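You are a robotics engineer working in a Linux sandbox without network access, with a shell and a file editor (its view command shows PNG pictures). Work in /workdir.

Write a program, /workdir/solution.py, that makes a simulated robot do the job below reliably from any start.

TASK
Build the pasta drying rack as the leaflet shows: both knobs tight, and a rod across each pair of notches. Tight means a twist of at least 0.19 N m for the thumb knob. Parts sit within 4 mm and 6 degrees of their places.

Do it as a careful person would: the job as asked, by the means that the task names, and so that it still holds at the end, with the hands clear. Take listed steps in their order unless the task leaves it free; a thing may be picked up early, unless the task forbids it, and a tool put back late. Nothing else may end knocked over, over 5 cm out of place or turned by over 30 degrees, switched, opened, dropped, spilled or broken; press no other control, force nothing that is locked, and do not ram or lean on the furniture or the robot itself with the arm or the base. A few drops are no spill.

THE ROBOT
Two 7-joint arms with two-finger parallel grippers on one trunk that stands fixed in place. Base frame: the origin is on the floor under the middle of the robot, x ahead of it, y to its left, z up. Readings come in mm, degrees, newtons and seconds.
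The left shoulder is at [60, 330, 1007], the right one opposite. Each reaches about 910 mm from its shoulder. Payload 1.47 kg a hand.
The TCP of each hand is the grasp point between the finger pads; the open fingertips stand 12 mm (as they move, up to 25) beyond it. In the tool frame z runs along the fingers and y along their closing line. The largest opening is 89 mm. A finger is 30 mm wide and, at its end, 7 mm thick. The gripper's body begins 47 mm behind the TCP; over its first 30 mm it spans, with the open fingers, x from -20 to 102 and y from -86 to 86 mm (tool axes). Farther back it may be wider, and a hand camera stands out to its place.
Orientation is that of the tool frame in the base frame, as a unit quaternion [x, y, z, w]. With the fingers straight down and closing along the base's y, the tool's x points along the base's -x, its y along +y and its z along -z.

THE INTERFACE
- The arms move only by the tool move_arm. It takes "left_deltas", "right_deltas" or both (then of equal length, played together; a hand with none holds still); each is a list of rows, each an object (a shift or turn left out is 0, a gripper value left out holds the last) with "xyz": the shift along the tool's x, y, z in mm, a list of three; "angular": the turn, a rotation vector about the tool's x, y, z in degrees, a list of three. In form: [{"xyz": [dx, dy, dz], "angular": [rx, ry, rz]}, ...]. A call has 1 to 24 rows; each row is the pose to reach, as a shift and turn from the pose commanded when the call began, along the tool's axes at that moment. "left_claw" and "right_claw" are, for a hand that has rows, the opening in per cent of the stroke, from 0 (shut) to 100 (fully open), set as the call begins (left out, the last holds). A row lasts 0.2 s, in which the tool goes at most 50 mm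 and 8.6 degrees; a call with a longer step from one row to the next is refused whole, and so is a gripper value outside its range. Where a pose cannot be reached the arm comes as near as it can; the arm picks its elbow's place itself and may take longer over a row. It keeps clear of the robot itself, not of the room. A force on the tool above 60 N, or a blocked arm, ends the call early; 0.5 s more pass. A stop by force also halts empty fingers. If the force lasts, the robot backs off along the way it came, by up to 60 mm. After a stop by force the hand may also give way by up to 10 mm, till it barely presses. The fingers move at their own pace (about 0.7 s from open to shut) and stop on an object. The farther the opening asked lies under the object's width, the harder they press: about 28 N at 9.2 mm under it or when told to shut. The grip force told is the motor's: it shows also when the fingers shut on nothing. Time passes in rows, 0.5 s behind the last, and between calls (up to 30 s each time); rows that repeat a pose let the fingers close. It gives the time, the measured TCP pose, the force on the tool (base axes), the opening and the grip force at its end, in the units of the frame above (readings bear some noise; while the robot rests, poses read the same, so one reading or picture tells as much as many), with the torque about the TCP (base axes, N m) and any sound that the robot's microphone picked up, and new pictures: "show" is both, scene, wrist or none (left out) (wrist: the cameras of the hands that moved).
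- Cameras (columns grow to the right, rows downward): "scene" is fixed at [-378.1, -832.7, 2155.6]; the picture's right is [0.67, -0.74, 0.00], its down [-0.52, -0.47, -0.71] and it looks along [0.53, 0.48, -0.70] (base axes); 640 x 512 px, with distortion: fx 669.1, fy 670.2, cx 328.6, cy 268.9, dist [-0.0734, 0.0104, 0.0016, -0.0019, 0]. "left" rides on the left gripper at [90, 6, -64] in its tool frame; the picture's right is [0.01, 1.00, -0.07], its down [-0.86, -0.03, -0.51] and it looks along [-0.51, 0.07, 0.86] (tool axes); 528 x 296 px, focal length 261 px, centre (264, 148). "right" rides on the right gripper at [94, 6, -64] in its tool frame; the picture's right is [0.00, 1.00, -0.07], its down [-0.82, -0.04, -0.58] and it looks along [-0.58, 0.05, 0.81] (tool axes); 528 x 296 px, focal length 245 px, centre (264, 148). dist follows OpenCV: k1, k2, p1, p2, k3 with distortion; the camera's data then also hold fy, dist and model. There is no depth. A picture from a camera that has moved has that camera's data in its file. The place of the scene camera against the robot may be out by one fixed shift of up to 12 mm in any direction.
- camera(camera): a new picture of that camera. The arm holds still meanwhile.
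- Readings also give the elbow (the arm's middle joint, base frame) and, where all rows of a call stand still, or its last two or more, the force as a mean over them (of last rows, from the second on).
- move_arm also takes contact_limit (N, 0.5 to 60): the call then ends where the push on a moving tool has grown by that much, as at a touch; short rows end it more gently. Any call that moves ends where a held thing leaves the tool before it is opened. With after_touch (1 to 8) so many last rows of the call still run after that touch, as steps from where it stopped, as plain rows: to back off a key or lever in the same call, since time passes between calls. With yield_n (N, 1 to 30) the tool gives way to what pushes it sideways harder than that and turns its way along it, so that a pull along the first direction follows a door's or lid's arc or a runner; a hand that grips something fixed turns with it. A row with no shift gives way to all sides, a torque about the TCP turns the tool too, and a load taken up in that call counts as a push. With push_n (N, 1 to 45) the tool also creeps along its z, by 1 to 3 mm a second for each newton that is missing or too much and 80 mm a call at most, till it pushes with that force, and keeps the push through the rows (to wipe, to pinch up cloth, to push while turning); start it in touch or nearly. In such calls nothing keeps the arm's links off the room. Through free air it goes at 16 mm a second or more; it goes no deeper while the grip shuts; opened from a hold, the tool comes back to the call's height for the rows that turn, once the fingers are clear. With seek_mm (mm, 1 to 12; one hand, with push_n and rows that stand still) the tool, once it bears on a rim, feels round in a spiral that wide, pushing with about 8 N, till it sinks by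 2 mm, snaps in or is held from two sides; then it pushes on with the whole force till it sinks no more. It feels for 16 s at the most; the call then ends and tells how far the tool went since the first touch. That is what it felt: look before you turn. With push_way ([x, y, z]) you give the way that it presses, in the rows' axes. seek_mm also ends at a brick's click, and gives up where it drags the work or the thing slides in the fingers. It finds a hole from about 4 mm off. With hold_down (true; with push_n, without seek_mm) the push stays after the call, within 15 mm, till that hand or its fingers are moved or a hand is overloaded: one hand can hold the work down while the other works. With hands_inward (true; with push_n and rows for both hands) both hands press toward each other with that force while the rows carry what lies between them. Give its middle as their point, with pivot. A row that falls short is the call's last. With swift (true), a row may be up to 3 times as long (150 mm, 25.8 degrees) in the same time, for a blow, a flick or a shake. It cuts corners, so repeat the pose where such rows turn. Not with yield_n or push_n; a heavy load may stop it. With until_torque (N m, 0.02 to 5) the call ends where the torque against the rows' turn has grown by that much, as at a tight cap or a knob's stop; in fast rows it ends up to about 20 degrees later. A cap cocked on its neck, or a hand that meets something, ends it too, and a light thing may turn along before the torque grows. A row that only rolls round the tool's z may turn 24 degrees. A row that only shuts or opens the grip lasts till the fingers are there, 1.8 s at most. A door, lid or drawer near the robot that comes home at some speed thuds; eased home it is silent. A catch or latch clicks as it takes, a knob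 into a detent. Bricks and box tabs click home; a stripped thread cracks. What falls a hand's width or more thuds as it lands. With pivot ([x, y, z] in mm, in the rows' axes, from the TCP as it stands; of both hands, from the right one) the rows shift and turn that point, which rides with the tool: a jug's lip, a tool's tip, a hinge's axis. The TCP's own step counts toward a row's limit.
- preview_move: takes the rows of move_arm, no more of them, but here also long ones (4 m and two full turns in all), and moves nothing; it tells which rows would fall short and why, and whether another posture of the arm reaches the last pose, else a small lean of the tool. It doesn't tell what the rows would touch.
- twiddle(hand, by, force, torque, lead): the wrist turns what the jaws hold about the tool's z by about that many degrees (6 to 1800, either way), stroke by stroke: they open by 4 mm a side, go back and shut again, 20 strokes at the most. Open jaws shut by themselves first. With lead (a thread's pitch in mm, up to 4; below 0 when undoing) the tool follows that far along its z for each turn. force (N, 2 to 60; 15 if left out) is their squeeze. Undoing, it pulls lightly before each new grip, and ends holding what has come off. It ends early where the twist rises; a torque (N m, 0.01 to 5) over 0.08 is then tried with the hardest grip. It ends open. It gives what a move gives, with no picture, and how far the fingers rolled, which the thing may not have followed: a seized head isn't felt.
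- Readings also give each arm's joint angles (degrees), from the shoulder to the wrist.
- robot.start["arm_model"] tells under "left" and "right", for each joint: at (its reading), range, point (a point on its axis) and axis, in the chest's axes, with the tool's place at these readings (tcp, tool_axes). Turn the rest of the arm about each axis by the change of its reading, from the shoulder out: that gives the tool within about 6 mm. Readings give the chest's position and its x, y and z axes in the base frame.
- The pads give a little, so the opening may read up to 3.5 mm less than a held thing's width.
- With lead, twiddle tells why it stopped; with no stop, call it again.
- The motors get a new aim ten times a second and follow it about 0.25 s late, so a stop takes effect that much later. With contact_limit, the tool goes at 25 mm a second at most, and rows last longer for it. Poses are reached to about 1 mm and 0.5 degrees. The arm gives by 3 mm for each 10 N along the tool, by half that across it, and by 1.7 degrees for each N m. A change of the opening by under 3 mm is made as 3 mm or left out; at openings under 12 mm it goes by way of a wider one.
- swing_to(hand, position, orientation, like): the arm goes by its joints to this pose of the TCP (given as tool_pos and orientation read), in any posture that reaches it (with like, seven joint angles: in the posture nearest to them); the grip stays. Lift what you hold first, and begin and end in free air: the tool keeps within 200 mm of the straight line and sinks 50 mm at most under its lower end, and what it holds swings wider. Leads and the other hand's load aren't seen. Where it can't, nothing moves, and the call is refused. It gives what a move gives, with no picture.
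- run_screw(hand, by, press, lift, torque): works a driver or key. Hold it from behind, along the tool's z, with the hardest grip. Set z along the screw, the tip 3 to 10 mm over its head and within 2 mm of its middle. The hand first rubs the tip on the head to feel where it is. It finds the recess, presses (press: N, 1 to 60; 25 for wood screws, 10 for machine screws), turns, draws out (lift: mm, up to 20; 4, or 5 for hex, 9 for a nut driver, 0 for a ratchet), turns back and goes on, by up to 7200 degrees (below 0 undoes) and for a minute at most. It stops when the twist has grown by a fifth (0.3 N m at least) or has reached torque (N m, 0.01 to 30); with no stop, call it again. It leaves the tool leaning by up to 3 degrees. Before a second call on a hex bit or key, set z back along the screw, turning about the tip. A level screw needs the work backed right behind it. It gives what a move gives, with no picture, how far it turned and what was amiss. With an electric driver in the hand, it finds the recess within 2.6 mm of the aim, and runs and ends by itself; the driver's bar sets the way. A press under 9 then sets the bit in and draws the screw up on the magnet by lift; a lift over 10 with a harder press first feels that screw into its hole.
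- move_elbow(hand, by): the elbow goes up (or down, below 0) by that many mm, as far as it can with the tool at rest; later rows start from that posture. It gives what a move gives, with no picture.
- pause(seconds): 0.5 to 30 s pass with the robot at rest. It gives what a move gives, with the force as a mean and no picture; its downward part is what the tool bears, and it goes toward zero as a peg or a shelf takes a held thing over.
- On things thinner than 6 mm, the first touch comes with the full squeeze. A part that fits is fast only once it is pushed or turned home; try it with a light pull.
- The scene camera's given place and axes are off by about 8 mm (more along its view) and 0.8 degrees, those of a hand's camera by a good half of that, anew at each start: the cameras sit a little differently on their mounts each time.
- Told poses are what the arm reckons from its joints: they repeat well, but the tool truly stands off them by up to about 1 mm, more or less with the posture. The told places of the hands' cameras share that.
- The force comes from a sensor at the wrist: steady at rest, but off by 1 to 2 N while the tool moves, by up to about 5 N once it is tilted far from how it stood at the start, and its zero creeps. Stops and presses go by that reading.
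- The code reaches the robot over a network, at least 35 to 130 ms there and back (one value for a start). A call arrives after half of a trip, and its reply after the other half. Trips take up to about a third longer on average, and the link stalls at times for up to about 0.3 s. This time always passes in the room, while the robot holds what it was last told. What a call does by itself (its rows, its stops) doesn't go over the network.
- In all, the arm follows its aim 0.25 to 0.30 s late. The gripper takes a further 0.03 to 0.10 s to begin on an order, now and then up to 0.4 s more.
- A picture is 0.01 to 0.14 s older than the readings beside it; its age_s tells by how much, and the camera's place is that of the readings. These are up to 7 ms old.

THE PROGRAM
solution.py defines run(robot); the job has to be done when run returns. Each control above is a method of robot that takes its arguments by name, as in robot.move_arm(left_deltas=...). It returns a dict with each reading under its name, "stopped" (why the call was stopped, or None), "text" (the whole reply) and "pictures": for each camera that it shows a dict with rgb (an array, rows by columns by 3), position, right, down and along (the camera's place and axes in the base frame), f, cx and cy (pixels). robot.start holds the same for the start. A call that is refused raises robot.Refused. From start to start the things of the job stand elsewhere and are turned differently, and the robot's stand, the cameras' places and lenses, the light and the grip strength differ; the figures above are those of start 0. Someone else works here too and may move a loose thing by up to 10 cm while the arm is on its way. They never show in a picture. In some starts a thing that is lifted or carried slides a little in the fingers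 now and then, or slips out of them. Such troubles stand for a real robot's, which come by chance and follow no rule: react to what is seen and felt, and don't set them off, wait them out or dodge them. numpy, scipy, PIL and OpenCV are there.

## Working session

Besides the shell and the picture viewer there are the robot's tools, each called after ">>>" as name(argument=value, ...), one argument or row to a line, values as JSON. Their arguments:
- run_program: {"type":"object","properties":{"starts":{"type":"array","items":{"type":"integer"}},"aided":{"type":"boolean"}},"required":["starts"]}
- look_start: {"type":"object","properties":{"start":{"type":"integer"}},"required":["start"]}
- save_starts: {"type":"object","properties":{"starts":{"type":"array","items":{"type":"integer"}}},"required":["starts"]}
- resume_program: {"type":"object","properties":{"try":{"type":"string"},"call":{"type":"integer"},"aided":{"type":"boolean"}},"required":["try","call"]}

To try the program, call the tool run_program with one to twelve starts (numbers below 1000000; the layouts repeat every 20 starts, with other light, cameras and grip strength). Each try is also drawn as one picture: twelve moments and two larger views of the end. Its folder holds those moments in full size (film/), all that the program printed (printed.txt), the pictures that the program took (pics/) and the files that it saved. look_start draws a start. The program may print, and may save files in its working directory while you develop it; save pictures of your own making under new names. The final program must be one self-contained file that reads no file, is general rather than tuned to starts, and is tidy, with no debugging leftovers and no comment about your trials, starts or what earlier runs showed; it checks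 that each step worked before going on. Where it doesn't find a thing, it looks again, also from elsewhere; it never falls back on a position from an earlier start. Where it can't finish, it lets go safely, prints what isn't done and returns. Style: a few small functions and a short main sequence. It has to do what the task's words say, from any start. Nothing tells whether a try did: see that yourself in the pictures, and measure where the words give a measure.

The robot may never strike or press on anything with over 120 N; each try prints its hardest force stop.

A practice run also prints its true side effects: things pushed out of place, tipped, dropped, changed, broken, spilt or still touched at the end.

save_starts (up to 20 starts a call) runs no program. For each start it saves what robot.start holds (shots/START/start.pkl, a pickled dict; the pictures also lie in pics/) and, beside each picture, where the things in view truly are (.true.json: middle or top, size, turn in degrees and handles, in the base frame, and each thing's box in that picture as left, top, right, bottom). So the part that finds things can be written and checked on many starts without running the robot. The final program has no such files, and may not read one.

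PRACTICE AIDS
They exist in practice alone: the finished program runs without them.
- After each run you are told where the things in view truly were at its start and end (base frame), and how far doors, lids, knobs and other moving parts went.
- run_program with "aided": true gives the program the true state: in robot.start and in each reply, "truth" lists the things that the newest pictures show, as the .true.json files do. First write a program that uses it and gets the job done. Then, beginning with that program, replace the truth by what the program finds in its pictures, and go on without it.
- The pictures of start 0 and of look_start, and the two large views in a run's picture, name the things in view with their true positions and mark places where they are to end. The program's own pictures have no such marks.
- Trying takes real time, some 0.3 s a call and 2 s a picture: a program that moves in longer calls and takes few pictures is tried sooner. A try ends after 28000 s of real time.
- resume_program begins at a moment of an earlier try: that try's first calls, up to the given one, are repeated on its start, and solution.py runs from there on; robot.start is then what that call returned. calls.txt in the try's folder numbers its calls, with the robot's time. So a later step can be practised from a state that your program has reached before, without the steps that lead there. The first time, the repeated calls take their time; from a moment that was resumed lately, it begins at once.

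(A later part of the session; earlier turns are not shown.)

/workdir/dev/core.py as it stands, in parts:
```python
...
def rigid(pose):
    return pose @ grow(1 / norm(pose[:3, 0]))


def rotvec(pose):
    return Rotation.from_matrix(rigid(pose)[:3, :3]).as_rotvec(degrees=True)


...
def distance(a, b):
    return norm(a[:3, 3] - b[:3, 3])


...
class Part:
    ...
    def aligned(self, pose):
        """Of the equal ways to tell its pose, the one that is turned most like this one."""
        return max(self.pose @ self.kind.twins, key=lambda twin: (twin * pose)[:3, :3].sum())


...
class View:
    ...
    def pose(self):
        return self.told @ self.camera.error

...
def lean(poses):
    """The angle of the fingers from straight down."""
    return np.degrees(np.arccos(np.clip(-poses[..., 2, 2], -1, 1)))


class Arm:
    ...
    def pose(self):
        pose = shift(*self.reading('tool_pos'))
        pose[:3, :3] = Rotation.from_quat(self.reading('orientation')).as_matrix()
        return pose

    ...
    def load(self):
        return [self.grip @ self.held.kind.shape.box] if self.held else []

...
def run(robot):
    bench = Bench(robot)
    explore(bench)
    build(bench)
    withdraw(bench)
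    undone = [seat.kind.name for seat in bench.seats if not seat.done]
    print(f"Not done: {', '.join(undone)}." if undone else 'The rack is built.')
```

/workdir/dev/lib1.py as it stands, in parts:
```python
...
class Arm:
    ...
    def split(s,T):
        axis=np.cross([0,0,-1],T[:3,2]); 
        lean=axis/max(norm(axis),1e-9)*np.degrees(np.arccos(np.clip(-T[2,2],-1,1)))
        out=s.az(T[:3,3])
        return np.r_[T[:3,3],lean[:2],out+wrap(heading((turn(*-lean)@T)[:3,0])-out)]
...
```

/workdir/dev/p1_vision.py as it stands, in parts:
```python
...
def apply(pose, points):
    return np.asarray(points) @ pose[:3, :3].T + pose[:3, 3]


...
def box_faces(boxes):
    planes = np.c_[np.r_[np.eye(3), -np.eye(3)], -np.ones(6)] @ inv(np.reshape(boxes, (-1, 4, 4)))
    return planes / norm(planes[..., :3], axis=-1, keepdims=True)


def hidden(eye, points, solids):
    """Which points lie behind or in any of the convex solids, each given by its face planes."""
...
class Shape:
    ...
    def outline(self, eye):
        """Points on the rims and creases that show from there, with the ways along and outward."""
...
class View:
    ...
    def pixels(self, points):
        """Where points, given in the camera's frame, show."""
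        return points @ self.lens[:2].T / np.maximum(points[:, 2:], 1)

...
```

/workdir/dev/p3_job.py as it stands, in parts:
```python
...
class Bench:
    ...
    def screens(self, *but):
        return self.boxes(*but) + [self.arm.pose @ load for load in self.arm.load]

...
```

```bash
cd /workdir/dev && cat p3_job.py
```

```text
# ---------------------------------------------------------------- finding things

UNSEEN = box((200, 1200), 2000, (0, 1020))  # kept clear of until the things in it are found
SURVEY = {'left': ((400, 420, 28), (620, 480, 28), (800, 280, 55), (800, 40, 55), (640, 160, 28), (420, 60, 28)),
          'right': ((400, -300, 28), (620, -300, 28), (560, -40, 28))}  # x, y and the tool's pitch

# Sides to look from: the camera's turn from outward, the tool's pitch, and the distance.
FROM_AFAR = (-130, 0, 380), (-60, -20, 360), (0, 40, 400), (60, -20, 360), (130, 0, 380)
FROM_NEARBY = (100, 0, 240), (0, 45, 260), (-100, 0, 240)
FROM_CLOSE = (-110, -15, 200), (0, -15, 200), (110, -15, 200)
FROM_ABOVE = (-70, 10, 420), (0, 28, 420), (70, 10, 420)
FROM_BOTH_SIDES = (-60, 0, 270), (60, 0, 270)

SURE = .6  # the share of its outline that has to show for a part to be there


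class Seat:
    """A place in the rack, at an offset from the parts in the seats that bear it."""

    def __init__(self, kind, bearers=(), offset=(0, 0, 0), facing=None):
        self.kind, self.bearers, self.offset, self.facing = kind, bearers, offset, facing
        self.part, self.loose = None, kind is KNOB

    @property
    def ready(self):
        return all(seat.part and seat.ready for seat in self.bearers)

    @property
    def done(self):
        return self.part and not self.loose

    @property
    def pose(self):
        if not self.bearers:
            return self.part.aligned(self.facing)
        points = [apply(seat.part.aligned(seat.pose), self.offset) for seat in self.bearers]
        level = self.bearers[0].pose
        askew = np.degrees(np.cross(unit(level[:3, 0]), unit(points[0] - points[-1])))
        return about(level, nudge([*np.mean(points, 0) - level[:3, 3], *askew]))

    @property
    def entry(self):
        """Where its part is let go of."""
        return self.pose @ shift(z=THREAD * (self.kind is KNOB))

    def holds(self, part, slack):
        """Whether the part sits in it, within that many mm and degrees. A loose knob sits higher."""
        error = inv(rigid(self.pose)) @ part.aligned(self.pose)
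        away = error[:3, 3] - [0, 0, np.clip(error[2, 3], 0, THREAD) * self.loose]
        turned = rotvec(error) * [self.kind is not ROD, 1, self.kind is not KNOB]
        return part.kind is self.kind and norm(away) < slack and norm(turned) < 1.5 * slack


THREAD = 6.3  # how far a knob goes down as it is tightened
NOTCHES = 100, -36, -68, 68, -100, 36  # in an order that keeps the posts balanced


def rack_seats(base):
    """The seats in the leaflet's order."""
    ground = Seat(BASE, facing=base.pose)
    ground.part = base
    posts = [Seat(POST, [ground], (x, 0, 168)) for x in (90, -90)]
    bars = [Seat(BAR, [post], (0, 0, 23)) for post in posts]
    knobs = [Seat(KNOB, [bar], (0, 0, 25)) for bar in bars]
    return [ground, *posts, *bars, *knobs, *(Seat(ROD, bars, (0, y, 5)) for y in NOTCHES)]


class Bench:
    """The two arms, and what is known of the things on the table."""

    def __init__(self, robot):
        self.arms = [Arm(robot, side) for side in SURVEY]
        self.table = shift(z=740)  # a usual height, to aim the first pictures by
        self.fixtures, self.parts, self.seats, self.free_spots = [UNSEEN], [], [], []
        self.setbacks = 0
        self.last_seen = None  # where a part that went missing was

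    @property
    def size(self):
        return self.table[0, 0]

    @property
    def rack(self):
        return [seat.part for seat in self.seats if seat.part]

    def missing(self, kind):
        return kind.count - sum(part.kind is kind for part in (*self.parts, self.arm.held) if part)

    def boxes(self, *but):
        return [part.box for part in self.parts if part not in but]

    def screens(self, *but):
        return self.boxes(*but) + [self.arm.pose @ load for load in self.arm.load]

    def obstacles(self, *but, arm=None):
        parked = [other.pose @ box(220, 220, (-300, 25)) for other in self.arms
                  if other is not (arm or self.arm) and other.parked]
        return self.fixtures + self.boxes(*but) + parked

    def doubts(self, count):
        """Chance costs that make the choices differ after setbacks."""
        return np.random.default_rng(self.setbacks).uniform(0, 12 * max(0, self.setbacks - 1), count)

    def travel(self, pose):
        if not self.arm.travel(pose, self.obstacles()):
            raise Setback(f'the {self.arm.side} arm finds no clear way')

    def use(self, arm):
        """Makes way for this arm by parking the other one."""
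        for self.arm in self.arms:
            if self.arm is not arm and not self.arm.parked:
                self.travel(self.arm.home)
        self.arm = arm

    def glance(self, point, yaw, pitch, reach, part=None):
        """A picture of the point, from as nearly that side and distance as the arm can take it."""
        arm, obstacles = self.arm, self.obstacles()
        changes = sorted(product((0, 15, 30, 45), (0, 25, -25, 50, -50), (0, 40, 90, 150)),
                         key=lambda c: c[0] + abs(c[1]) + c[2] / 3)
        poses = [shift(*point) @ arm.facing(point) @ turn(y=-tilt) @ turn(z=yaw + aside) @ DOWN @ turn(y=pitch)
                 @ shift(*-arm.mount[:3, 3] - (reach + more) * unit(np.array([-.47, .06, .88])))
                 for tilt, aside, more in changes]
        room = arm.room(arm.solve(poses), hand_boxes(arm.opening) + arm.load, obstacles).min(1)
        screens = box_faces(self.boxes(part) if part else [])
        for pose in np.array(poses)[room > MARGIN + 2]:
            if not hidden((pose @ arm.mount)[:3, 3], point[None], screens)[0] and arm.travel(pose, obstacles):
                return [arm.picture()]
        return []

    def survey(self, arm):
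        self.use(arm)
        return [view for x, y, pitch in SURVEY[arm.side]
                for view in self.glance(np.array([x, y, self.table[2, 3]]), 0, pitch, 500)]

    def look(self, pose, sides, part=None):
        return [view for side in sides for view in self.glance(pose[:3, 3], *side, part)]

    def review(self, parts, views):
        """Measures anew those of the parts that the views show. Forgets those that are gone, and
        tells whether none was."""
        gone = []
        for part in parts:
            spread = (3, 3, .01, .01, .01, 2) if part.kind is BASE else (3, 3, 1, 1, 1, 3)
            fit = fit_pose(part.kind, part.pose, views, self.screens(part), spread)
            if fit.count > 30 and fit.share > SURE:
                part.pose = fit.pose
            elif fit.count > 30:
                gone.append(part)
        for part in gone:
            self.forget(part)
        return not gone

    def forget(self, part):
        self.parts.remove(part)
        self.last_seen = part.pose
        for seat in self.seats:
            seat.part = None if seat.part is part else seat.part

    def admit(self, kind, fit):
        """Takes a new part into account if it shows well, where no other one is."""
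        part = Part(kind, fit.pose)
        if fit.count > 60 and fit.share > SURE and all(distance(part.box, b) > 11 for b in self.boxes()):
            self.parts.append(part)
            return part
        return None

    def identify(self, kind, views):
        """Looks for the missing parts of a kind in these views: in the rack, then on the table."""
        for seat in self.seats:
            if seat.kind is kind and self.missing(kind) and seat.bearers and seat.ready and not seat.part:
                self.admit(kind, fit_pose(kind, seat.pose, views, self.boxes(), (5, 5, 4, 2, 2, 5)))
        for rest in kind.rests:
            if not self.missing(kind):
                break
            tall = [part.box for part in self.parts if part.kind is not BASE]
            found = patches(kind, self.table @ rest, views, tall)[:self.missing(kind) + 5]
            fits = [(fit_guise(kind, pose, views, self.boxes()), score, pose) for score, pose in found]
            for fit, _, pose in sorted(fits, key=lambda item: -item[0].share - item[1]):
                if self.missing(kind) and kind is KNOB and fit.share > .5:
                    close = self.look(pose, FROM_CLOSE, Part(kind, pose))
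                    fit = fit_guise(kind, pose, close, self.boxes())
                if self.missing(kind):
                    self.admit(kind, fit)
        self.check_seats()

    def check_seats(self):
        for seat in self.seats:
            if not seat.bearers:
                seat.part = next((part for part in self.parts if part.kind is BASE), None)
            elif seat.ready and (not seat.part or seat.kind is ROD):
                slack = 3.8 if seat.part else 3.2
                seat.part = next((part for part in self.parts if seat.holds(part, slack)), None)

    def inspect(self, *parts):
        """Measures the rack and these parts on it, and sees which seats are filled."""
        self.review([*self.rack, *parts], self.look(self.seats[0].pose @ shift(z=185), FROM_BOTH_SIDES))
        self.check_seats()

    def search(self):
        """Looks for what is missing: near its last place, then all over the table."""
        for arm in (None, self.arm, *(a for a in self.arms if a is not self.arm and not self.arm.held)):
            if not any(map(self.missing, KINDS)):
                return
            if arm is None and self.last_seen is None:
                continue
            views = self.survey(arm) if arm else self.look(shift(*self.last_seen[:2, 3]) @ self.table, FROM_ABOVE)
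            self.review(list(self.parts), views)
            for kind in KINDS * bool(views):
                self.identify(kind, views)


def calibrate(views, base):
    """Finds the error of one camera together with the base's pose and size."""
    def placed(x):
        return base.pose @ shift(*x[6:9]) @ turn(z=x[9]) @ grow(1 + x[10])

    x, share, _ = fit_edges(BASE.shape, views, [], lambda x, v: v.pose @ inv(v.pose @ nudge(x)) @ placed(x),
                            (4, 4, 7, .6, .6, .6, 10, 10, 10, 3, .05), (16, 12, 10, 8, 6, 4, 3, 2, 2))
    if share < SURE:
        raise Setback('the base does not show clearly')
    views[0].camera.error = views[0].camera.error @ nudge(x)
    base.pose = placed(x)


def first_look(bench, arm, base=None):
    """Surveys the table with one arm and calibrates its camera on the base."""
    views = bench.survey(arm)
    arm.camera.grey = np.median([view.image[:200] for view in views], (0, 1, 2))
    base = base or Part(BASE, patches(BASE, bench.table, views, [])[0][1])
    views += bench.look(base.box, FROM_AFAR)
    calibrate(views, base)
    return views, base


def explore(bench):
    """Finds the table, the leaflet and all the parts."""
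    left, right = bench.arms
    views, base = first_look(bench, left)
    bench.table = shift(z=base.pose[2, 3]) @ grow(norm(base.pose[:3, 0]))
    bench.parts = [base]
    bench.identify(POST, views)
    bench.fixtures = [rigid(bench.table) @ box((200, 1200), 2000, (-50, 0)), find_leaflet(views, bench.table)]
    bench.fixtures += [post.pose @ box(38, 38, (-158, -140)) for post in bench.parts[1:]]
    views += bench.look(base.box, FROM_NEARBY)
    calibrate(views, base)
    more = first_look(bench, right, base)[0] + bench.look(base.box, FROM_NEARBY)
    calibrate(more, base)
    bench.table = shift(z=base.pose[2, 3]) @ grow(norm(base.pose[:3, 0]))
    bench.parts, bench.seats = [base], rack_seats(base)
    bench.use(left)
    for kind in KINDS:
        bench.identify(kind, views + more)


# ---------------------------------------------------------------- choosing grasps

def holds_on(kind, size):
    """Poses of the tool on a part, in the part's frame, and how much each is to be avoided."""
    width = kind.width * size
    options = [(handle @ grow(1 / size) @ DOWN @ turn(y=pitch) @ shift(aside, 0, depth - fingertip(width)),
                1.5 * norm(handle[:3, 3]) + 8 * (kind.pads[0][1] - depth) + 4 * abs(aside))
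               for handle, pitch, (aside, depth) in product(kind.handles, range(-180, 180, 15), kind.pads)]
    holds, costs = map(np.array, zip(*options))
    fits = gaps(holds[:, None] @ hand_boxes(width + kind.play), [kind.shape.box])[:, 0] > 2
    return holds[fits], costs[fits]


def underlay(bench, kind, pose):
    """The box of a mat that may lie under a part."""
    top = min(apply(pose, kind.shape.corners)[:, 2].min(), bench.table[2, 3] + 9)
    return shift(*pose[:2, 3], top) @ box(400, 400, (-20, 0))


def rate_holds(bench, arm, part, pose, holds, lift):
    """For each hold on the part, were it at that pose: how awkward it is, and the tool's best pose."""
    hand = hand_boxes(part.kind.width * bench.size + part.kind.play)
    obstacles = bench.obstacles(part, arm=arm) + [underlay(bench, part.kind, pose)]
    tools = (pose @ part.kind.twins)[:, None] @ holds
    costs = np.full(tools.shape[:2], np.inf)
    free = (lean(tools) < 100) & (distance(pose, shift(*arm.pivots[0])) < 900)
    free[free] = gaps(tools[free][:, None] @ hand, obstacles).min(1) > 1.2
    if free.any():
        at = tools[free]
        joints = arm.solve(np.concatenate([at, shift(z=lift) @ at]))
        room = np.min([*np.split(arm.room(joints, hand, obstacles), 2),
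                       *(gaps((at @ shift(z=-z))[:, None] @ hand, obstacles) for z in (BACK / 2, BACK))], 0)
        roofed = np.min([gaps((shift(z=z) @ at)[:, None] @ hand, obstacles) for z in (100, 150, 200)], (0, 2)) < 15
        joints = joints.reshape(2, -1, 7)
        spare = np.minimum(joints - JOINT_LIMITS[:, 0], JOINT_LIMITS[:, 1] - joints)[..., 3:].min((0, 2))
        cost = (lean(at) + abs(joints[0, :, 6]) / 15 + abs(joints[0, :, 0]) + (60 / room.clip(5)).sum(1)
                + 60 / spare.clip(1) + 40 * roofed + bench.doubts(len(at)))
        costs[free] = np.where((room.min(1) > 1) & (np.ptp(joints, axis=0).max(1) < 40) & (spare > 3), cost, np.inf)
    return costs.min(0), tools[costs.argmin(0), np.arange(len(holds))]


def plan_grasp(bench, part, stops):
    """How to take the part so that it can go to the first of these poses, by way of the others if
    need be. Gives the arm, the hold, the tool's pose and the number of the stop to go to, or None."""
    holds, hold_costs = holds_on(part.kind, bench.size)
    rated = [[rate_holds(bench, arm, part, pose, holds, part.kind.lift) for arm in bench.arms]
             for pose in (part.pose, *stops)]
    costs = np.array([[cost for cost, _ in row] for row in rated])
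    moves = costs[:, None] + costs + hold_costs + [[100 if arm is bench.arm else 120] for arm in bench.arms]
    chain = shortest_chain(np.nan_to_num(moves.min((2, 3)), posinf=0))
    if not chain:
        return None
    arm, hold = np.unravel_index(moves[0, chain[1]].argmin(), costs.shape[1:])
    return bench.arms[arm], holds[hold], rated[0][arm][1][hold], chain[1] - 1


def lay_bys(bench, kind):
    """Poses in which a knob can be laid down, to be taken anew."""
    ways = [shift(z=14)] + [shift(z=14) @ spin @ turn(x=90) for spin in spins(45)]
    poses = [spot @ way for spot in bench.free_spots for way in ways if kind is KNOB]
    return [pose for pose in poses if gaps([pose @ kind.shape.box], bench.boxes()).min() > 10]


# ---------------------------------------------------------------- handling

TORQUE = .26  # N m, for a knob that has to hold 0.19


def reach_for(bench, part, hold):
    """Brings the open fingers round the part, seeing on the way that it is still there."""
    arm, width = bench.arm, part.kind.width * bench.size
    wide = width + 2 * part.kind.play
    roomy = gaps(part.pose @ hold @ hand_boxes(wide), bench.obstacles(part)).min() > 1
    arm.open_to(wide if roomy else width + part.kind.play)
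    bench.travel(arm.backed(part.pose @ hold))
    views = [arm.picture()]
    if not bench.review([part], views):
        raise Setback(f'a {part.kind.name} is no longer where it was')
    arm.move(arm.backed(part.pose @ hold @ shift(z=8)))
    if not arm.move(part.pose @ hold, step=4, contact_limit=6):
        arm.move(arm.aim @ shift(z=-2))
    there = bench.review([part], views + [arm.picture()])
    if not there or distance(arm.pose, part.pose @ hold) > 7:
        arm.move(arm.backed(arm.aim))
        raise Setback(f'the fingers do not get round a {part.kind.name}')


def let_go(bench, kind):
    bench.arm.open_to(kind.width * bench.size + kind.play)
    bench.arm.move(bench.arm.backed(bench.arm.aim), step=12)


def pick(bench, part, hold):
    arm = bench.arm
    reach_for(bench, part, hold)
    arm.open_to(0)
    if abs(arm.opening - part.kind.width * bench.size) > 4:
        let_go(bench, part.kind)
        bench.forget(part)
        raise Setback(f'the fingers missed a {part.kind.name}')
    off = inv(arm.pose) @ part.pose @ hold
    arm.held, arm.hold, arm.slip = part, hold, shift(off[0, 3], 0, off[2, 3]) @ turn(y=rotvec(off)[1])
    bench.forget(part)
    if not arm.move(shift(z=part.kind.lift) @ arm.aim, step=10):
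        raise Setback(f'a {part.kind.name} did not come up')
    if part.kind is BAR and part.pose[2, 3] < bench.table[2, 3] + 30:
        bench.free_spots.append(shift(*part.pose[:3, 3]) @ grow(bench.size) @ shift(z=-11))


def see_slip(arm, view):
    """Measures how the part lies in the fingers now."""
    def slipped(x):
        down = arm.pose[2, :3] * -x[3]
        return about(arm.grip, shift(x[0] + down[0], 0, x[1] + down[2]) @ turn(y=x[2]))

    x, share, _ = fit_edges(arm.held.kind.shape, [view], [], lambda x, _: arm.pose @ shift(y=x[4]) @ slipped(x),
                            (.7, .7, 2, 4, 1), (12, 8, 6, 4, 3, 2))
    if share > .5:
        arm.slip = slipped(x) @ arm.hold


def touch_down(arm, pose):
    """Lowers the held part over that pose till it bears; gives its height above the pose then."""
    arm.move(shift(z=arm.aim[2, 3] - pose[2, 3]) @ pose)
    arm.move(shift(z=-6) @ pose, step=3, contact_limit=arm.held.kind.push)
    if not arm.gripping:
        raise Setback(f'a {arm.held.kind.name} slipped out')
    return arm.pose[2, 3] - pose[2, 3]


def set_in(arm, pose, on_stud):
    """Lowers the held part into its place, feeling about for it where it lands on a rim."""
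    deep_enough = 6
    across = shift(*pose[:3, 3]) @ turn(z=np.degrees(np.arctan2(pose[1, 1], pose[0, 1])))
    rings = [(0, 0)] + [(radius, angle) for radius in (1.8, 3.6) for angle in (0, 180, 90, 270, 45, 225, 135, 315)]
    tries = [shift(*(across @ turn(z=angle))[:2, 0] * radius) @ pose for radius, angle in rings]
    if on_stud:
        deep_enough = min(deep_enough, touch_down(arm, shift(*across[:2, 0] * 6) @ pose) - 2.2)
        arm.move(shift(z=4) @ arm.aim)
    for aim in tries:
        if touch_down(arm, aim) < deep_enough:
            return
        arm.move(shift(z=4) @ arm.aim)
    arm.move(shift(z=arm.held.kind.lift) @ pose)
    raise Setback(f'a {arm.held.kind.name} does not go in')


def place(bench, pose, seat=None):
    """Puts the held part at that pose, which is the seat's if one is given, and lets go of it."""
    arm, part = bench.arm, bench.arm.held
    (cost,), (tool,) = rate_holds(bench, arm, part, pose, arm.hold[None], part.kind.lift)
    if np.isinf(cost):
        raise Setback(f'the place of a {part.kind.name} is out of reach')
    twin = inv(pose) @ tool @ inv(arm.hold)
    bench.travel(shift(z=part.kind.lift) @ tool)
    view = arm.picture()
    see_slip(arm, view)
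    if seat and not bench.review(bench.rack, [view]):
        raise Setback('the rack is no longer where it was')
    set_in(arm, (seat.entry if seat else pose) @ twin @ inv(arm.grip), on_stud=seat and part.kind is KNOB)
    part.pose, arm.held = arm.pose @ arm.grip, None
    bench.parts.append(part)
    let_go(bench, part.kind)
    return part


def fetch(bench, seat):
    """Takes up a part for the seat. If it can't go there in one hold, it is laid down in a better way."""
    goal = seat.entry
    spares = [part for part in bench.parts if part.kind is seat.kind and part not in bench.rack]
    spares.sort(key=lambda part: (distance(part.pose, goal) > 40, part.aligned(goal)[2, 2] > .5,
                                  distance(part.pose, goal)))
    for stops, part in product(([goal], [goal, *lay_bys(bench, seat.kind)]), spares):
        if plan := plan_grasp(bench, part, stops):
            break
    else:
        raise Setback(f'there is no {seat.kind.name} that can be taken')
    arm, hold, tool, stop = plan
    if arm is not bench.arm:
        bench.use(arm)
        bench.inspect()
    part.pose = tool @ inv(hold)
    pick(bench, part, hold)
    if stop:
        bench.forget(place(bench, stops[stop]))


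def tighten(bench, seat):
    """Gives the knob a run of turns. It is tight once it stops at the torque, down on its crossbar."""
    knob = seat.part
    knob.pose = shift(*knob.pose[:3, 3]) @ grow(bench.size)
    hold = grow(1 / bench.size) @ DOWN @ shift(z=-18)
    for arm in sorted(bench.arms, key=lambda arm: arm is not bench.arm):
        (cost,), (tool,) = rate_holds(bench, arm, knob, knob.pose, hold[None], 0)
        if np.isfinite(cost):
            break
    else:
        raise Setback('a knob is out of reach')
    bench.use(arm)
    knob.pose = tool @ inv(hold)
    reach_for(bench, knob, hold)
    arm.move(shift(*knob.pose[:3, 3] - (tool @ inv(hold))[:3, 3]) @ tool)
    at_torque = arm.screw(TORQUE)
    knob.pose[2, 3] = (arm.pose @ inv(hold))[2, 3]
    let_go(bench, KNOB)
    if at_torque:
        bench.inspect()
        seat.loose = not (seat.part and seat.ready) or knob.pose[2, 3] - seat.pose[2, 3] > 3


# ---------------------------------------------------------------- the job

def work_on(bench, seat):
    """Takes the next step toward filling this seat."""
    if seat.part:
        tighten(bench, seat)
    elif not bench.arm.held:
        fetch(bench, seat)
    elif bench.arm.held.kind is not seat.kind:
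        place(bench, bench.arm.held.pose)
    else:
        seat.loose = seat.kind is KNOB
        bench.inspect(place(bench, seat.entry, seat))


def build(bench):
    for _ in range(80):
        try:
            bench.search()
            seat = next((seat for seat in bench.seats if not seat.done), None)
            if not seat or seat.kind is BASE:
                return
            work_on(bench, seat)
            bench.setbacks *= not seat.done
        except Setback as setback:
            print(f'Setback: {setback}.')
            if not bench.arm.gripping:
                bench.arm.held = None
            bench.setbacks += 1
            if bench.setbacks > 5:
                return


def withdraw(bench):
    if bench.arm.held:
        place(bench, bench.arm.held.pose)
    bench.use(None)


def run(robot):
    bench = Bench(robot)
    explore(bench)
    build(bench)
    withdraw(bench)
    undone = [seat.kind.name for seat in bench.seats if not seat.done]
    print(f"Not done: {', '.join(undone)}." if undone else 'The rack is built.')
```

```bash
cd /workdir/dev && cat new.py | head -60; ls ../runs/010_start3; python - <<'E'
import pickle
s,log=pickle.load(open('../runs/010_start3/log.pkl','rb'))
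print(len(log))
for n,k,r,_ in log:
    if n=='camera':
        t=r['truth']; break
print(type(t), t.keys() if isinstance(t,dict) else len(t))
import json
x=t if isinstance(t,list) else list(t.values())[0]
for e in x[:40]: print(json.dumps(e)[:230])
E
```

```text
from core import *
import core,pickle,time,glob
np.set_printoptions(precision=2,suppress=True,linewidth=200)
src=open('old.py').read(); exec(src[src.index('def uniq'):src.index('def calibrate')]); exec(src[src.index('def draw'):])
RUNS=sorted(glob.glob('../runs/00[89]_*'))
def loadv(path):
    st,log=pickle.load(open(path+'/log.pkl','rb'))
    class R: start=st
    A={h:Arm(R,h) for h in('left','right')};V=[]
    for n,kw,rep,tag in log:
        if n=='camera':
            a=A[kw['camera']]; R.camera=lambda camera:rep; v=a.picture(); v.tag,v.hand,v.truth,v.tool,v.width=tag,a.side,rep.get('truth'),a.pose,a.opening; V.append(v)
        elif isinstance(rep,dict):
            for a in A.values(): a.reply=rep
    return V,A
def prep(path,near=True):
    V,A=loadv(path); base=None; out=[]
    for h,n in(('left',6),('right',3)):
        vs=[v for v in V if v.hand==h and v.tag=='']
        A[h].camera.grey=np.median([v.image[:200] for v in vs[:n]],(0,1,2))
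        base=base or Part(BASE,patches(BASE,shift(z=740),vs[:n],[])[0][1])
        q=calibrate(vs,base)
        if near: q=calibrate([v for v in V if v.hand==h and v.tag in('','near')],base)
        out.append((base.pose,q))
    return V,out
calls.txt
film
film.png
log.pkl
pics
printed.txt
solution.py
198
<class 'list'> 15
{"name": "green marble base", "centre": [459.0, 46.0, 758.0], "size": [236.0, 118.0, 28.0], "yaw": -134.0, "tilt": 0, "foot_top_z": [745.0, 772.0]}
{"name": "rack post", "centre": [520.0, 428.0, 852.0], "size": [20.0, 20.0, 199.0], "yaw": 86.0, "tilt": 0, "foot_top_z": [753.0, 952.0]}
{"name": "notched crossbar", "centre": [330.0, 386.0, 763.0], "size": [228.0, 22.0, 22.0], "yaw": -98.0, "tilt": 0, "foot_top_z": [753.0, 774.0]}
{"name": "rack post", "centre": [503.0, 311.0, 852.0], "size": [20.0, 20.0, 199.0], "yaw": -98.0, "tilt": 0, "foot_top_z": [753.0, 952.0]}
{"name": "notched crossbar", "centre": [387.0, 378.0, 763.0], "size": [228.0, 22.0, 22.0], "yaw": -98.0, "tilt": 0, "foot_top_z": [753.0, 774.0]}
{"name": "drying rod", "centre": [330.0, -283.0, 770.0], "size": [12.0, 12.0, 236.0], "yaw": 175.0, "tilt": 90, "foot_top_z": [763.0, 776.0]}
{"name": "drying rod", "centre": [370.0, -287.0, 770.0], "size": [12.0, 12.0, 236.0], "yaw": 175.0, "tilt": 90, "foot_top_z": [763.0, 776.0]}
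{"name": "drying rod", "centre": [410.0, -291.0, 770.0], "size": [12.0, 12.0, 236.0], "yaw": 175.0, "tilt": 90, "foot_top_z": [763.0, 776.0]}
{"name": "drying rod", "centre": [450.0, -294.0, 770.0], "size": [12.0, 12.0, 236.0], "yaw": 175.0, "tilt": 90, "foot_top_z": [763.0, 776.0]}
{"name": "drying rod", "centre": [488.0, -298.0, 770.0], "size": [12.0, 12.0, 236.0], "yaw": -5.0, "tilt": 90, "foot_top_z": [763.0, 776.0]}
{"name": "drying rod", "centre": [528.0, -302.0, 770.0], "size": [12.0, 12.0, 236.0], "yaw": -5.0, "tilt": 90, "foot_top_z": [763.0, 776.0]}
{"name": "thumb knob", "centre": [473.0, 273.0, 762.0], "size": [28.0, 28.0, 20.0], "yaw": -34.0, "tilt": 0, "foot_top_z": [753.0, 772.0]}
{"name": "thumb knob", "centre": [417.0, 258.0, 762.0], "size": [28.0, 28.0, 20.0], "yaw": 15.0, "tilt": 0, "foot_top_z": [753.0, 772.0]}
{"name": "blue drying mat", "centre": [428.0, 372.0, 757.0], "size": [246.0, 255.0, 24.0], "yaw": -98.0, "tilt": 0, "foot_top_z": [745.0, 768.0]}
{"name": "purple drying mat", "centre": [429.0, -292.0, 756.0], "size": [250.0, 260.0, 23.0], "yaw": -95.0, "tilt": 0, "foot_top_z": [745.0, 767.0]}
```

```bash
cd /workdir/dev && cat > replay.py <<'E'
"""replay.py RUN [from [to]] [-c (use core.py)] [-v]: replays a log through the program and prints what it believed."""
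import sys,pickle,types,glob,numpy as np
np.set_printoptions(precision=1,suppress=True,linewidth=200)
NAMES={'base':'base','post':'rack post','crossbar':'crossbar','knob':'thumb knob','rod':'drying rod'}
class Done(BaseException): pass
def load(run,core=False):
    path=sorted(glob.glob(f'../runs/{run}' if '_' in run else f'../runs/*_start{run}'))[-1]
    src=open('core.py' if core else path+'/solution.py').read().split('# ---- dev harness')[0]
    M=types.ModuleType('sol'); sys.modules['sol']=M; exec(compile(src,'core.py' if core else path+'/solution.py','exec'),M.__dict__)
    start,log=pickle.load(open(path+'/log.pkl','rb'))
    class Robot:
        class Refused(Exception): pass
        i=0; truth=None; stop=None
        def __getattr__(s,name):
            def call(**kw):
                if s.i>=len(log) or s.i==s.stop: raise Done('end')
                n,k,rep,_=log[s.i]
                if n!=name: raise Done(f'diverged at {s.i}: {name} for {n}')
                s.i+=1
                if isinstance(rep,str): say('REFUSED',rep); raise s.Refused(rep)
                if rep.get('truth'): s.truth=rep['truth']
                if rep.get('stopped') and 'contact_limit' not in kw: say('STOP',name,rep['stopped'])
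                if name=='twiddle': say('twiddle',[l for l in rep['text'].split('\n') if 'roll' in l or 'stopped' in l])
                for l in rep.get('text','').split('\n'):
                    if 'sound' in l or 'out of reach' in l or 'heard' in l: say('TEXT',l[:150])
                return rep
            return call
    R=Robot(); R.start=start; R.log=log; R.path=path
    global robot; robot=R
    return M,R
lo,hi=0,1e9
def say(*a):
    if lo<=robot.i<=hi: print(robot.i,*a)
def true_of(kind,pose):
    c=(pose@kind.shape.box)[:3,3]
    ts=[t for t in robot.truth or [] if NAMES[kind.name] in t['name']]
    return min(ts,key=lambda t:np.linalg.norm(c-t['centre'])) if ts else None
def err(kind,pose):
    t=true_of(kind,pose); c=(pose@kind.shape.box)[:3,3]
    return f"e{c-t['centre']} y{t['yaw']:.0f} t{t['tilt']}" if t else f"@{c}"
def hook(M,verbose):
    M.print=lambda *a:say('>>',*a)
    def wrap(o,name,f):
        if hasattr(o,name):
            g=getattr(o,name); setattr(o,name,lambda *a,**k:f(g,*a,**k))
    st={'rev':0}
    def review(g,b,parts,views,*a,**k):
        st['rev']=1; st['out']=[]
        r=g(b,parts,views,*a,**k); st['rev']=0
        if st['out']: say(f'review {len(views)}v:',' | '.join(st['out']))
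        return r
    wrap(M.Bench,'review',review)
    def fit_pose(g,kind,pose,*a):
        f=g(kind,pose,*a)
        if st['rev'] and (verbose or f.count and f.share<.68 or M.distance(f.pose,pose)>3): st['out'].append(f"{kind.name[:4]} {f.share:.2f}/{f.count} d{M.distance(f.pose,pose):.1f} {err(kind,f.pose)}")
        return f
    wrap(M,'fit_pose',fit_pose)
    def admit(g,b,kind,fit):
        r=g(b,kind,fit)
        if (verbose or st.get('built')) and (r or verbose>1): say('admit',kind.name,bool(r),f'{fit.share:.2f}/{fit.count}',err(kind,fit.pose))
        return r
    wrap(M.Bench,'admit',admit)
    def build(g,b): st['built']=1; M.bench=b; return g(b)
    wrap(M,'build',build)
    def check(g,b):
        before=[s.part for s in b.seats]; r=g(b)
        for i,s in enumerate(b.seats):
            if s.bearers and s.ready and (s.part is not before[i] or verbose>1 or not s.part):
                near=[p for p in b.parts if p.kind is s.kind and M.distance(p.pose,s.pose)<15]
                for p in near:
                    e=M.inv(M.rigid(s.pose))@p.aligned(s.pose); say('seat',i,s.kind.name,bool(s.part),e[:3,3],M.rotvec(e))
        return r
    wrap(M.Bench,'check_seats',check)
    def td(g,arm,pose,*a):
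        h=g(arm,pose,*a); st.setdefault('td',[]).append(round(h,1)); return h
    wrap(M,'touch_down',td)
    def si(g,arm,*a,**k):
        st['td']=[]; name=arm.held.kind.name; s=(arm.slip[:3,3],M.rotvec(arm.slip)[1].round(1),err(arm.held.kind,arm.pose@arm.grip))
        try: return g(arm,*a,**k)
        finally: say('set_in',name,arm.side,'lean%.0f'%M.lean(arm.pose),'slip',*s,'pecks',np.array(st['td']))
    wrap(M,'set_in',si)
    def pick(g,b,part,*a):
        if verbose or lo: say('pick',part.kind.name,b.arm.side,part.pose[:3,3],err(part.kind,part.pose))
        return g(b,part,*a)
    wrap(M,'pick',pick)
def play(run,stop=None,core=False,verbose=0,quiet=False):
    global lo
    if quiet: lo=1e9
    M,R=load(run,core); R.stop=stop; hook(M,verbose)
    try: M.run(R)
    except Done as e: say(e)
    except R.Refused: say('refused at top')
    return M,R
if __name__=='__main__':
    a=[x for x in sys.argv[1:] if x[0]!='-']
    if len(a)>1: lo=int(a[1])
    play(a[0],int(a[2]) if len(a)>2 else None,'-c' in sys.argv,('-v' in sys.argv)+2*('-vv' in sys.argv))
E
time python replay.py 3 -v | cut -c1-330
```

```text
34 admit post True 0.86/1705 e[ 0.5 -0.1  0.2] y-98 t0
34 admit post True 0.88/1496 e[ 0.6 -0.3  0.3] y86 t0
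80 admit post True 0.81/2513 e[ 0.  -0.1  0.2] y-98 t0
80 admit post True 0.85/1912 e[ 0.2 -0.5 -0.2] y86 t0
80 admit crossbar True 0.82/6599 e[-0.6 -0.3  0.8] y-98 t0
80 admit crossbar True 0.82/5234 e[-0.3 -0.   1.1] y-98 t0
80 admit rod True 0.91/2206 e[0.  1.9 1.5] y175 t90
80 admit rod True 0.92/2140 e[0.2 0.7 0.8] y175 t90
80 admit rod True 0.90/2307 e[0.2 2.3 1.4] y175 t90
80 admit rod True 0.89/2287 e[0.2 1.4 1.1] y175 t90
80 admit rod True 0.90/2090 e[0.2 2.2 1.3] y-5 t90
80 admit rod True 0.86/2159 e[0.1 3.2 1.5] y-5 t90
93 admit knob True 0.93/356 e[ 0.4 -0.1 -0.4] y-34 t0
105 admit knob True 0.88/346 e[-0.2 -0.2 -0.2] y15 t0
105 pick post left [503.1 310.8 907.9] e[ 0.  -0.1  0.2] y-98 t0
110 review 1v: post 0.93/187 d0.6 e[0.4 0.2 0.7] y-98 t0
113 review 2v: post 0.94/320 d0.5 e[0.3 0.  0.2] y-98 t0
117 review 1v: base 0.90/168 d2.1 e[ 0.5 -0.3  0.7] y-134 t0
119 set_in post left lean0 slip [-0.1 -0.   0.3] -0.2 e[-0.6  0.1  0.3] y-133 t0 pecks [-0.6]
125 review 2v: base 0.98/324 d0.4 e[ 0.1 -0.4  0.7] y-134 t0 | post 0.88/440 d0.4 e[-0.5 -0.4 -0. ] y-133 t0
125 seat 1 post True [ 0.1 -0.2 -0.8] [ 0.   0.2 -0.3]
125 pick post left [520.4 427.6 907.5] e[ 0.2 -0.5 -0.2] y86 t0
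129 review 1v: post 0.94/187 d0.4 e[-0.5 -0.4 -0.6] y86 t0
132 review 2v: post 0.97/319 d0.8 e[-0.1 -0.3  0.2] y86 t0
138 review 1v: base 0.82/162 d0.4 e[-0.2 -0.1  0.7] y-134 t0 | post 0.96/134 d0.0 e[-0.3 -0.6 -0. ] y-133 t0
140 set_in post left lean1 slip [ 0.4 -0.  -1.1] 0.5 e[-0.4 -0.7  0. ] y47 t1 pecks [-0.7]
146 review 2v: base 0.98/313 d0.5 e[ 0.3 -0.4  0.7] y-134 t0 | post 0.91/431 d0.2 e[-0.4 -0.5  0.1] y-133 t0 | post 0.91/342 d0.7 e[-0.4 -0.3 -0.4] y46 t0
146 seat 2 post True [ 0.6 -0.1 -1.1] [-0.1 -0.  -1.7]
146 pick crossbar left [386.4 377.7 763.8] e[-0.6 -0.3  0.8] y-98 t0
150 review 1v: cros 0.99/330 d0.8 e[-0.1 -0.5  0.2] y-98 t0
153 review 2v: cros 0.97/518 d0.1 e[-0.1 -0.5  0.1] y-98 t0
159 review 1v: base 0.84/100 d0.5 e[0.1 0.1 0.7] y-134 t0 | post 0.00/0 d0.0 e[-0.4 -0.5  0.1] y-133 t0 | post 0.99/128 d0.2 e[-0.7 -0.3 -0.4] y46 t0
161 set_in crossbar left lean0 slip [-0.1  0.   0.5] -0.0 e[-0.2  0.4  0.5] y136 t0 pecks [-0.7]
167 review 2v: base 0.97/297 d0.4 e[ 0.3 -0.2  0.7] y-134 t0 | post 0.77/268 d0.8 e[-0.2  0.2 -0.3] y-134 t0 | post 0.91/343 d0.3 e[-0.4 -0.3 -0.2] y46 t0 | cros 0.83/971 d0.6 e[ 0.  -0.2 -0.1] y136 t0
167 seat 3 crossbar True [-0.6  0.2 -0.1] [-0.1  0.2 -0. ]
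167 pick crossbar left [329.7 386.  764.1] e[-0.3 -0.   1.1] y-98 t0
172 review 1v: cros 0.99/330 d1.3 e[ 0.6 -0.2  0.2] y-98 t0
175 review 2v: cros 0.97/517 d0.0 e[ 0.6 -0.2  0.2] y-98 t0
181 review 1v: base 0.88/100 d0.4 e[-0.2 -0.3  0.7] y-134 t0 | post 0.55/198 d10.0 e[-2.2 -9.6 -1.2] y-134 t0 | post 0.00/0 d0.0 e[-0.4 -0.3 -0.2] y46 t0 | cros 0.94/274 d0.4 e[-0.   0.1  0.2] y136 t0
181 >> Setback: the rack is no longer where it was.
188 review 3v: base 0.63/257 d0.2 e[ 0.  -0.1  0.7] y-134 t0 | rod 0.95/80 d1.6 e[-0.5  0.4  1.5] y175 t90 | rod 0.96/47 d1.5 e[-0.7 -0.5  0.9] y175 t90 | rod 0.97/66 d1.7 e[-0.5  0.7  1.4] y175 t90 | rod 0.96/57 d1.5 e[-0.5  0.1  1.2] y175 t90 | rod 0.98/125 d1.2 e[-0.2  1.1  1.4] y-5 t90 | rod 0.97/158 d1.9 e[-0.3  1.3  1.5] y
188 admit post True 0.61/266 e[-252.6  301.1  -98.6] y-134 t0
194 set_in crossbar left lean0 slip [-0.3  0.   0.1] -0.0 e[ 0.3  0.1 -0.5] y-98 t0 pecks [0.1]
196 >> Setback: there is no post that can be taken.
196 >> Setback: there is no post that can be taken.
196 >> Setback: there is no post that can be taken.
196 >> Setback: there is no post that can be taken.
196 >> Setback: there is no post that can be taken.
198 >> Not done: post, crossbar, knob, knob, rod, rod, rod, rod, rod, rod.
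real	0m34.001s
user	0m34.457s
sys	0m0.503s
```

```bash
cd /workdir/dev && sed -n '/^def draw/,$p' old.py; cat > show.py <<'E'
import replay,sys,cv2,numpy as np
def grab(run,stop,core=False):
    M,R=replay.load(run,core); R.stop=stop; replay.lo=1e9; replay.hook(M,0); V={}
    g=M.Arm.picture
    def pic(a):
        v=g(a); v.i=R.i; v.truth=R.truth; b=getattr(M,'bench',None)
        v.parts=[(p.kind,p.pose.copy(),b.screens(p)) for p in b.parts] if b else []
        if a.held: v.parts.append((a.held.kind,a.pose@a.grip,[]))
        V[R.i]=v; return v
    M.Arm.picture=pic
    try: M.run(R)
    except (replay.Done,R.Refused): pass
    return M,V
def drawn(M,v,k=2,parts=None):
    im=cv2.resize(v.image.clip(0,255).astype(np.uint8),None,fx=k,fy=k,interpolation=cv2.INTER_CUBIC)
    for kind,pose,scr in (v.parts if parts is None else parts):
        tc=M.inv(v.pose)@pose; p=kind.shape.outline(M.inv(tc)[:3,3])[0]
        h=M.hidden(v.pose[:3,3],M.apply(pose,p),M.box_faces(v.screens+scr))
        for (x,y) in (v.pixels(M.apply(tc,p[~h]))+.5)*k-.5:
            if abs(x)<5000 and abs(y)<5000: cv2.circle(im,(round(x),round(y)),0 if k<2 else 1,(255,0,0),-1)
    cv2.putText(im,str(getattr(v,'i','')),(4,16),0,.6,(255,255,0),2)
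    return im
def tile(ims,cols=2,out='a.png'):
    while len(ims)%cols: ims.append(ims[0]*0)
    cv2.imwrite(out,np.vstack([np.hstack(ims[i:i+cols]) for i in range(0,len(ims),cols)])[...,::-1])
if __name__=='__main__':
    ids=[int(x) for x in sys.argv[2:] if x[0]!='-']; M,V=grab(sys.argv[1],max(ids),'-c' in sys.argv)
    ids=[max(j for j in V if j<=i) for i in ids]
    tile([drawn(M,V[i],2 if len(ids)==1 else 1.25) for i in ids],min(2,len(ids)))
E
python show.py 3 181; python replay.py 18 | cut -c1-260
```

```text
def draw(v,items,sc=4,centre=None,r=(60,40),gam=.7,boxes=[]):
    im=cv2.resize((255*(v.image[:,:,::-1]/255)**gam).astype(np.uint8),None,fx=sc,fy=sc,interpolation=cv2.INTER_CUBIC)
    for k,P in items:
        m=v.match_edges(k.shape,P,boxes,2)
        if not m: continue
        _,p,_,at,n,w=m
        for u,a,ww in zip(v.pixels(apply(inv(v.pose)@P,p)),at,w):
            cv2.circle(im,tuple(np.round((u+.5)*sc-.5).astype(int)),1 if sc>2 else 0,(0,255,0) if ww>.3 and norm(u-a)<1 else (255,0,255),-1)
    if centre is not None:
        c=(v.pixels(apply(inv(v.pose),[centre]))[0]+.5)*sc
        im=cv2.getRectSubPix(im,(int(2*r[0]*sc),int(2*r[1]*sc)),tuple(map(float,c)))
    return im
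def tile(ims,cols,out='a.png'):
    H=max(i.shape[0] for i in ims);W=max(i.shape[1] for i in ims)
    ims=[np.pad(i,((0,H-i.shape[0]),(0,W-i.shape[1]),(0,0))) for i in ims]
    while len(ims)%cols: ims.append(ims[0]*0)
    cv2.imwrite(out,np.vstack([np.hstack(ims[r:r+cols]) for r in range(0,len(ims),cols)]))
118 set_in post left lean0 slip [ 1.1 -0.  -0.7] -0.6 e[-1.1 -0.7 -0.3] y-83 t1 pecks [-0.4]
125 seat 1 post True [-0.1 -0.5 -0.7] [-0.  -0.  -1.2]
139 set_in post left lean0 slip [ 0.2 -0.  -0.4] 0.3 e[ 0.3  1.2 -0. ] y97 t0 pecks [-0.6]
145 seat 2 post True [ 0.2 -0.5 -1. ] [ 0.2  0.4 -0.1]
161 set_in crossbar left lean0 slip [ 0.3 -0.   1.3] 0.1 e[-0.6 -0.8 -0.4] y-173 t0 pecks [-0.1]
168 seat 3 crossbar True [1.  0.  0.1] [-0.1 -0.1 -0. ]
185 set_in crossbar left lean0 slip [ 0.5 -0.   0.6] -0.0 e[-1.   0.4 -0.9] y-173 t0 pecks [0.1]
191 seat 4 crossbar True [-0.4 -0.2  0.6] [0.  0.  0.1]
208 set_in knob left lean12 slip [0.9 0.  0.2] -3.0 e[ 0.5 -0.3 -0.9] y-170 t1 pecks [ 4.1 -0.2]
214 seat 5 knob True [-0.3  0.2  6.6] [ 1.  -0.6 -0.8]
222 twiddle ['fingers rolled: 1090.0']
232 twiddle ['fingers rolled: 1090.0']
242 STOP twiddle the twist at the wrist rose to the torque asked for
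242 twiddle ['fingers rolled: 396.0', 'stopped: the twist at the wrist rose to the torque asked for']
269 set_in knob left lean3 slip [ 0.2 -0.   1.2] -2.9 e[-0.3  0.1 -0.6] y179 t1 pecks [4.9 0.7]
275 seat 6 knob True [ 0.  -0.2  6.7] [0.3 0.4 0.3]
283 twiddle ['fingers rolled: 1040.0']
294 twiddle ['fingers rolled: 1120.0']
305 STOP twiddle the twist at the wrist rose to the torque asked for
305 twiddle ['fingers rolled: 448.0', 'stopped: the twist at the wrist rose to the torque asked for']
333 review 1v: knob 0.56/54 d0.9 e[-0.5 -0.6 -1.1] y124 t0
333 >> Setback: the rack is no longer where it was.
342 review 3v: post 0.53/238 d0.7 e[ 0.8 -1.7  0. ] y-82 t0
342 admit post True 0.62/299 e[ 3.1 -3.7 -0.8] y-82 t0
342 seat 1 post False [-1.6  3.5 -1.2] [ -5.    0.  -23.6]
342 seat 1 post False [-1.6  3.5 -1.2] [ -5.    0.  -23.6]
342 seat 1 post False [-1.6  3.5 -1.2] [ -5.    0.  -23.6]
359 seat 1 post False [-1.6  3.5 -1.2] [ -5.    0.  -23.6]
369 review 3v: post 0.58/457 d5.3 e[ 3.1 -6.  -0.6] y-82 t0
369 admit post True 0.90/453 e[-0.2 -1.4 -1.7] y-82 t0
369 seat 1 post True [ 0.1  0.2 -1.9] [-0.  -0.1  2.4]
369 admit knob True 0.89/110 e[ 1.7 -2.6  4.7] y124 t0
369 seat 5 knob False [-1.6 -1.   5.5] [ 0.7 -0.2 -0.3]
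375 set_in rod right lean3 slip [0.7 0.  1.6] -0.5 e[-0.3 -2.2 -0.6] y-177 t90 pecks [-0.9]
385 review 2v: knob 0.77/218 d3.4 e[ 2.6 -1.2  1.9] y124 t0
389 review 1v: base 0.65/142 d1.7 e[ 1.5 -0.  -0. ] y-83 t0 | post 0.20/15 d2.5 e[ -0.2  -1.4 -29.5] y-81 t1 | cros 0.25/205 d1.9 e[  5.4  -1.1 -28.9] y-172 t1
389 >> Setback: the rack is no longer where it was.
397 review 3v: base 0.61/355 d0.8 e[ 1.6 -0.8 -0. ] y-83 t0 | post 0.26/587 d6.0 e[ 41.2 -53.5 -84.9] y24 t10
397 admit crossbar True 0.72/310 e[-147.6  281.7 -260. ] y-67 t10
406 review 3v: rod 0.48/303 d4.9 e[0.6 4.7 0.6] y-178 t90 | rod 0.75/416 d9.3 e[1.  5.5 1.1] y2 t90 | rod 0.68/256 d1.8 e[0.3 2.  1.4] y-178 t90 | post 0.92/277 d3.4 e[-0.7 -1.3 -1.2] y98 t0 | knob 0.66/232 d2.1 e[-0.2 -1.8 -0.3] y110 t0 | rod 0.63/251 d6.4 e[
406 admit post True 0.81/215 e[ -62.2 -201.1   -2.4] y98 t0
460 set_in knob right lean2 slip [-0.3 -0.   5.3] -3.2 e[2.5 0.6 1.2] y164 t7 pecks [16.9 16.8 16.9 17.  16.7 16.7 16.8 16.7 16.7 16.6 16.9 16.6 16.9 16.4 16.8 16.7 16.8]
460 >> Setback: a knob does not go in.
461 STOP swing_to stopped (right hand): the held thing left the tool; the commanded pose is now the measured one
461 >> Setback: the right arm was stopped: stopped (right hand): the held thing left the tool; the commanded pose is now the measured one.
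462 TEXT heard: thud
468 review 3v: base 0.74/210 d3.8 e[ 0.2 -1.2 -0. ] y-84 t0 | rod 0.95/547 d7.6 e[-0.1 -2.   1. ] y2 t90 | rod 0.97/454 d3.7 e[-0.3 -1.6  1.3] y-178 t90 | post 0.46/167 d2.8 e[-7.8  6.6 -1.3] y96 t6 | cros 0.30/383 d3.7 e[-15.6  14.1  -1.7] y-175 t6 | knob 0.5
468 admit post True 0.83/193 e[-1.7 -3.2 -5.5] y96 t6
468 admit post True 0.62/386 e[ -66.9 -158.     0.3] y96 t6
468 admit crossbar True 0.75/663 e[-285.6 -184.  -187.8] y-175 t6
468 admit rod True 0.96/452 e[ 0.2 -1.6  0.7] y-178 t90
518 REFUSED it found no way there; nothing moved
518 refused at top
```

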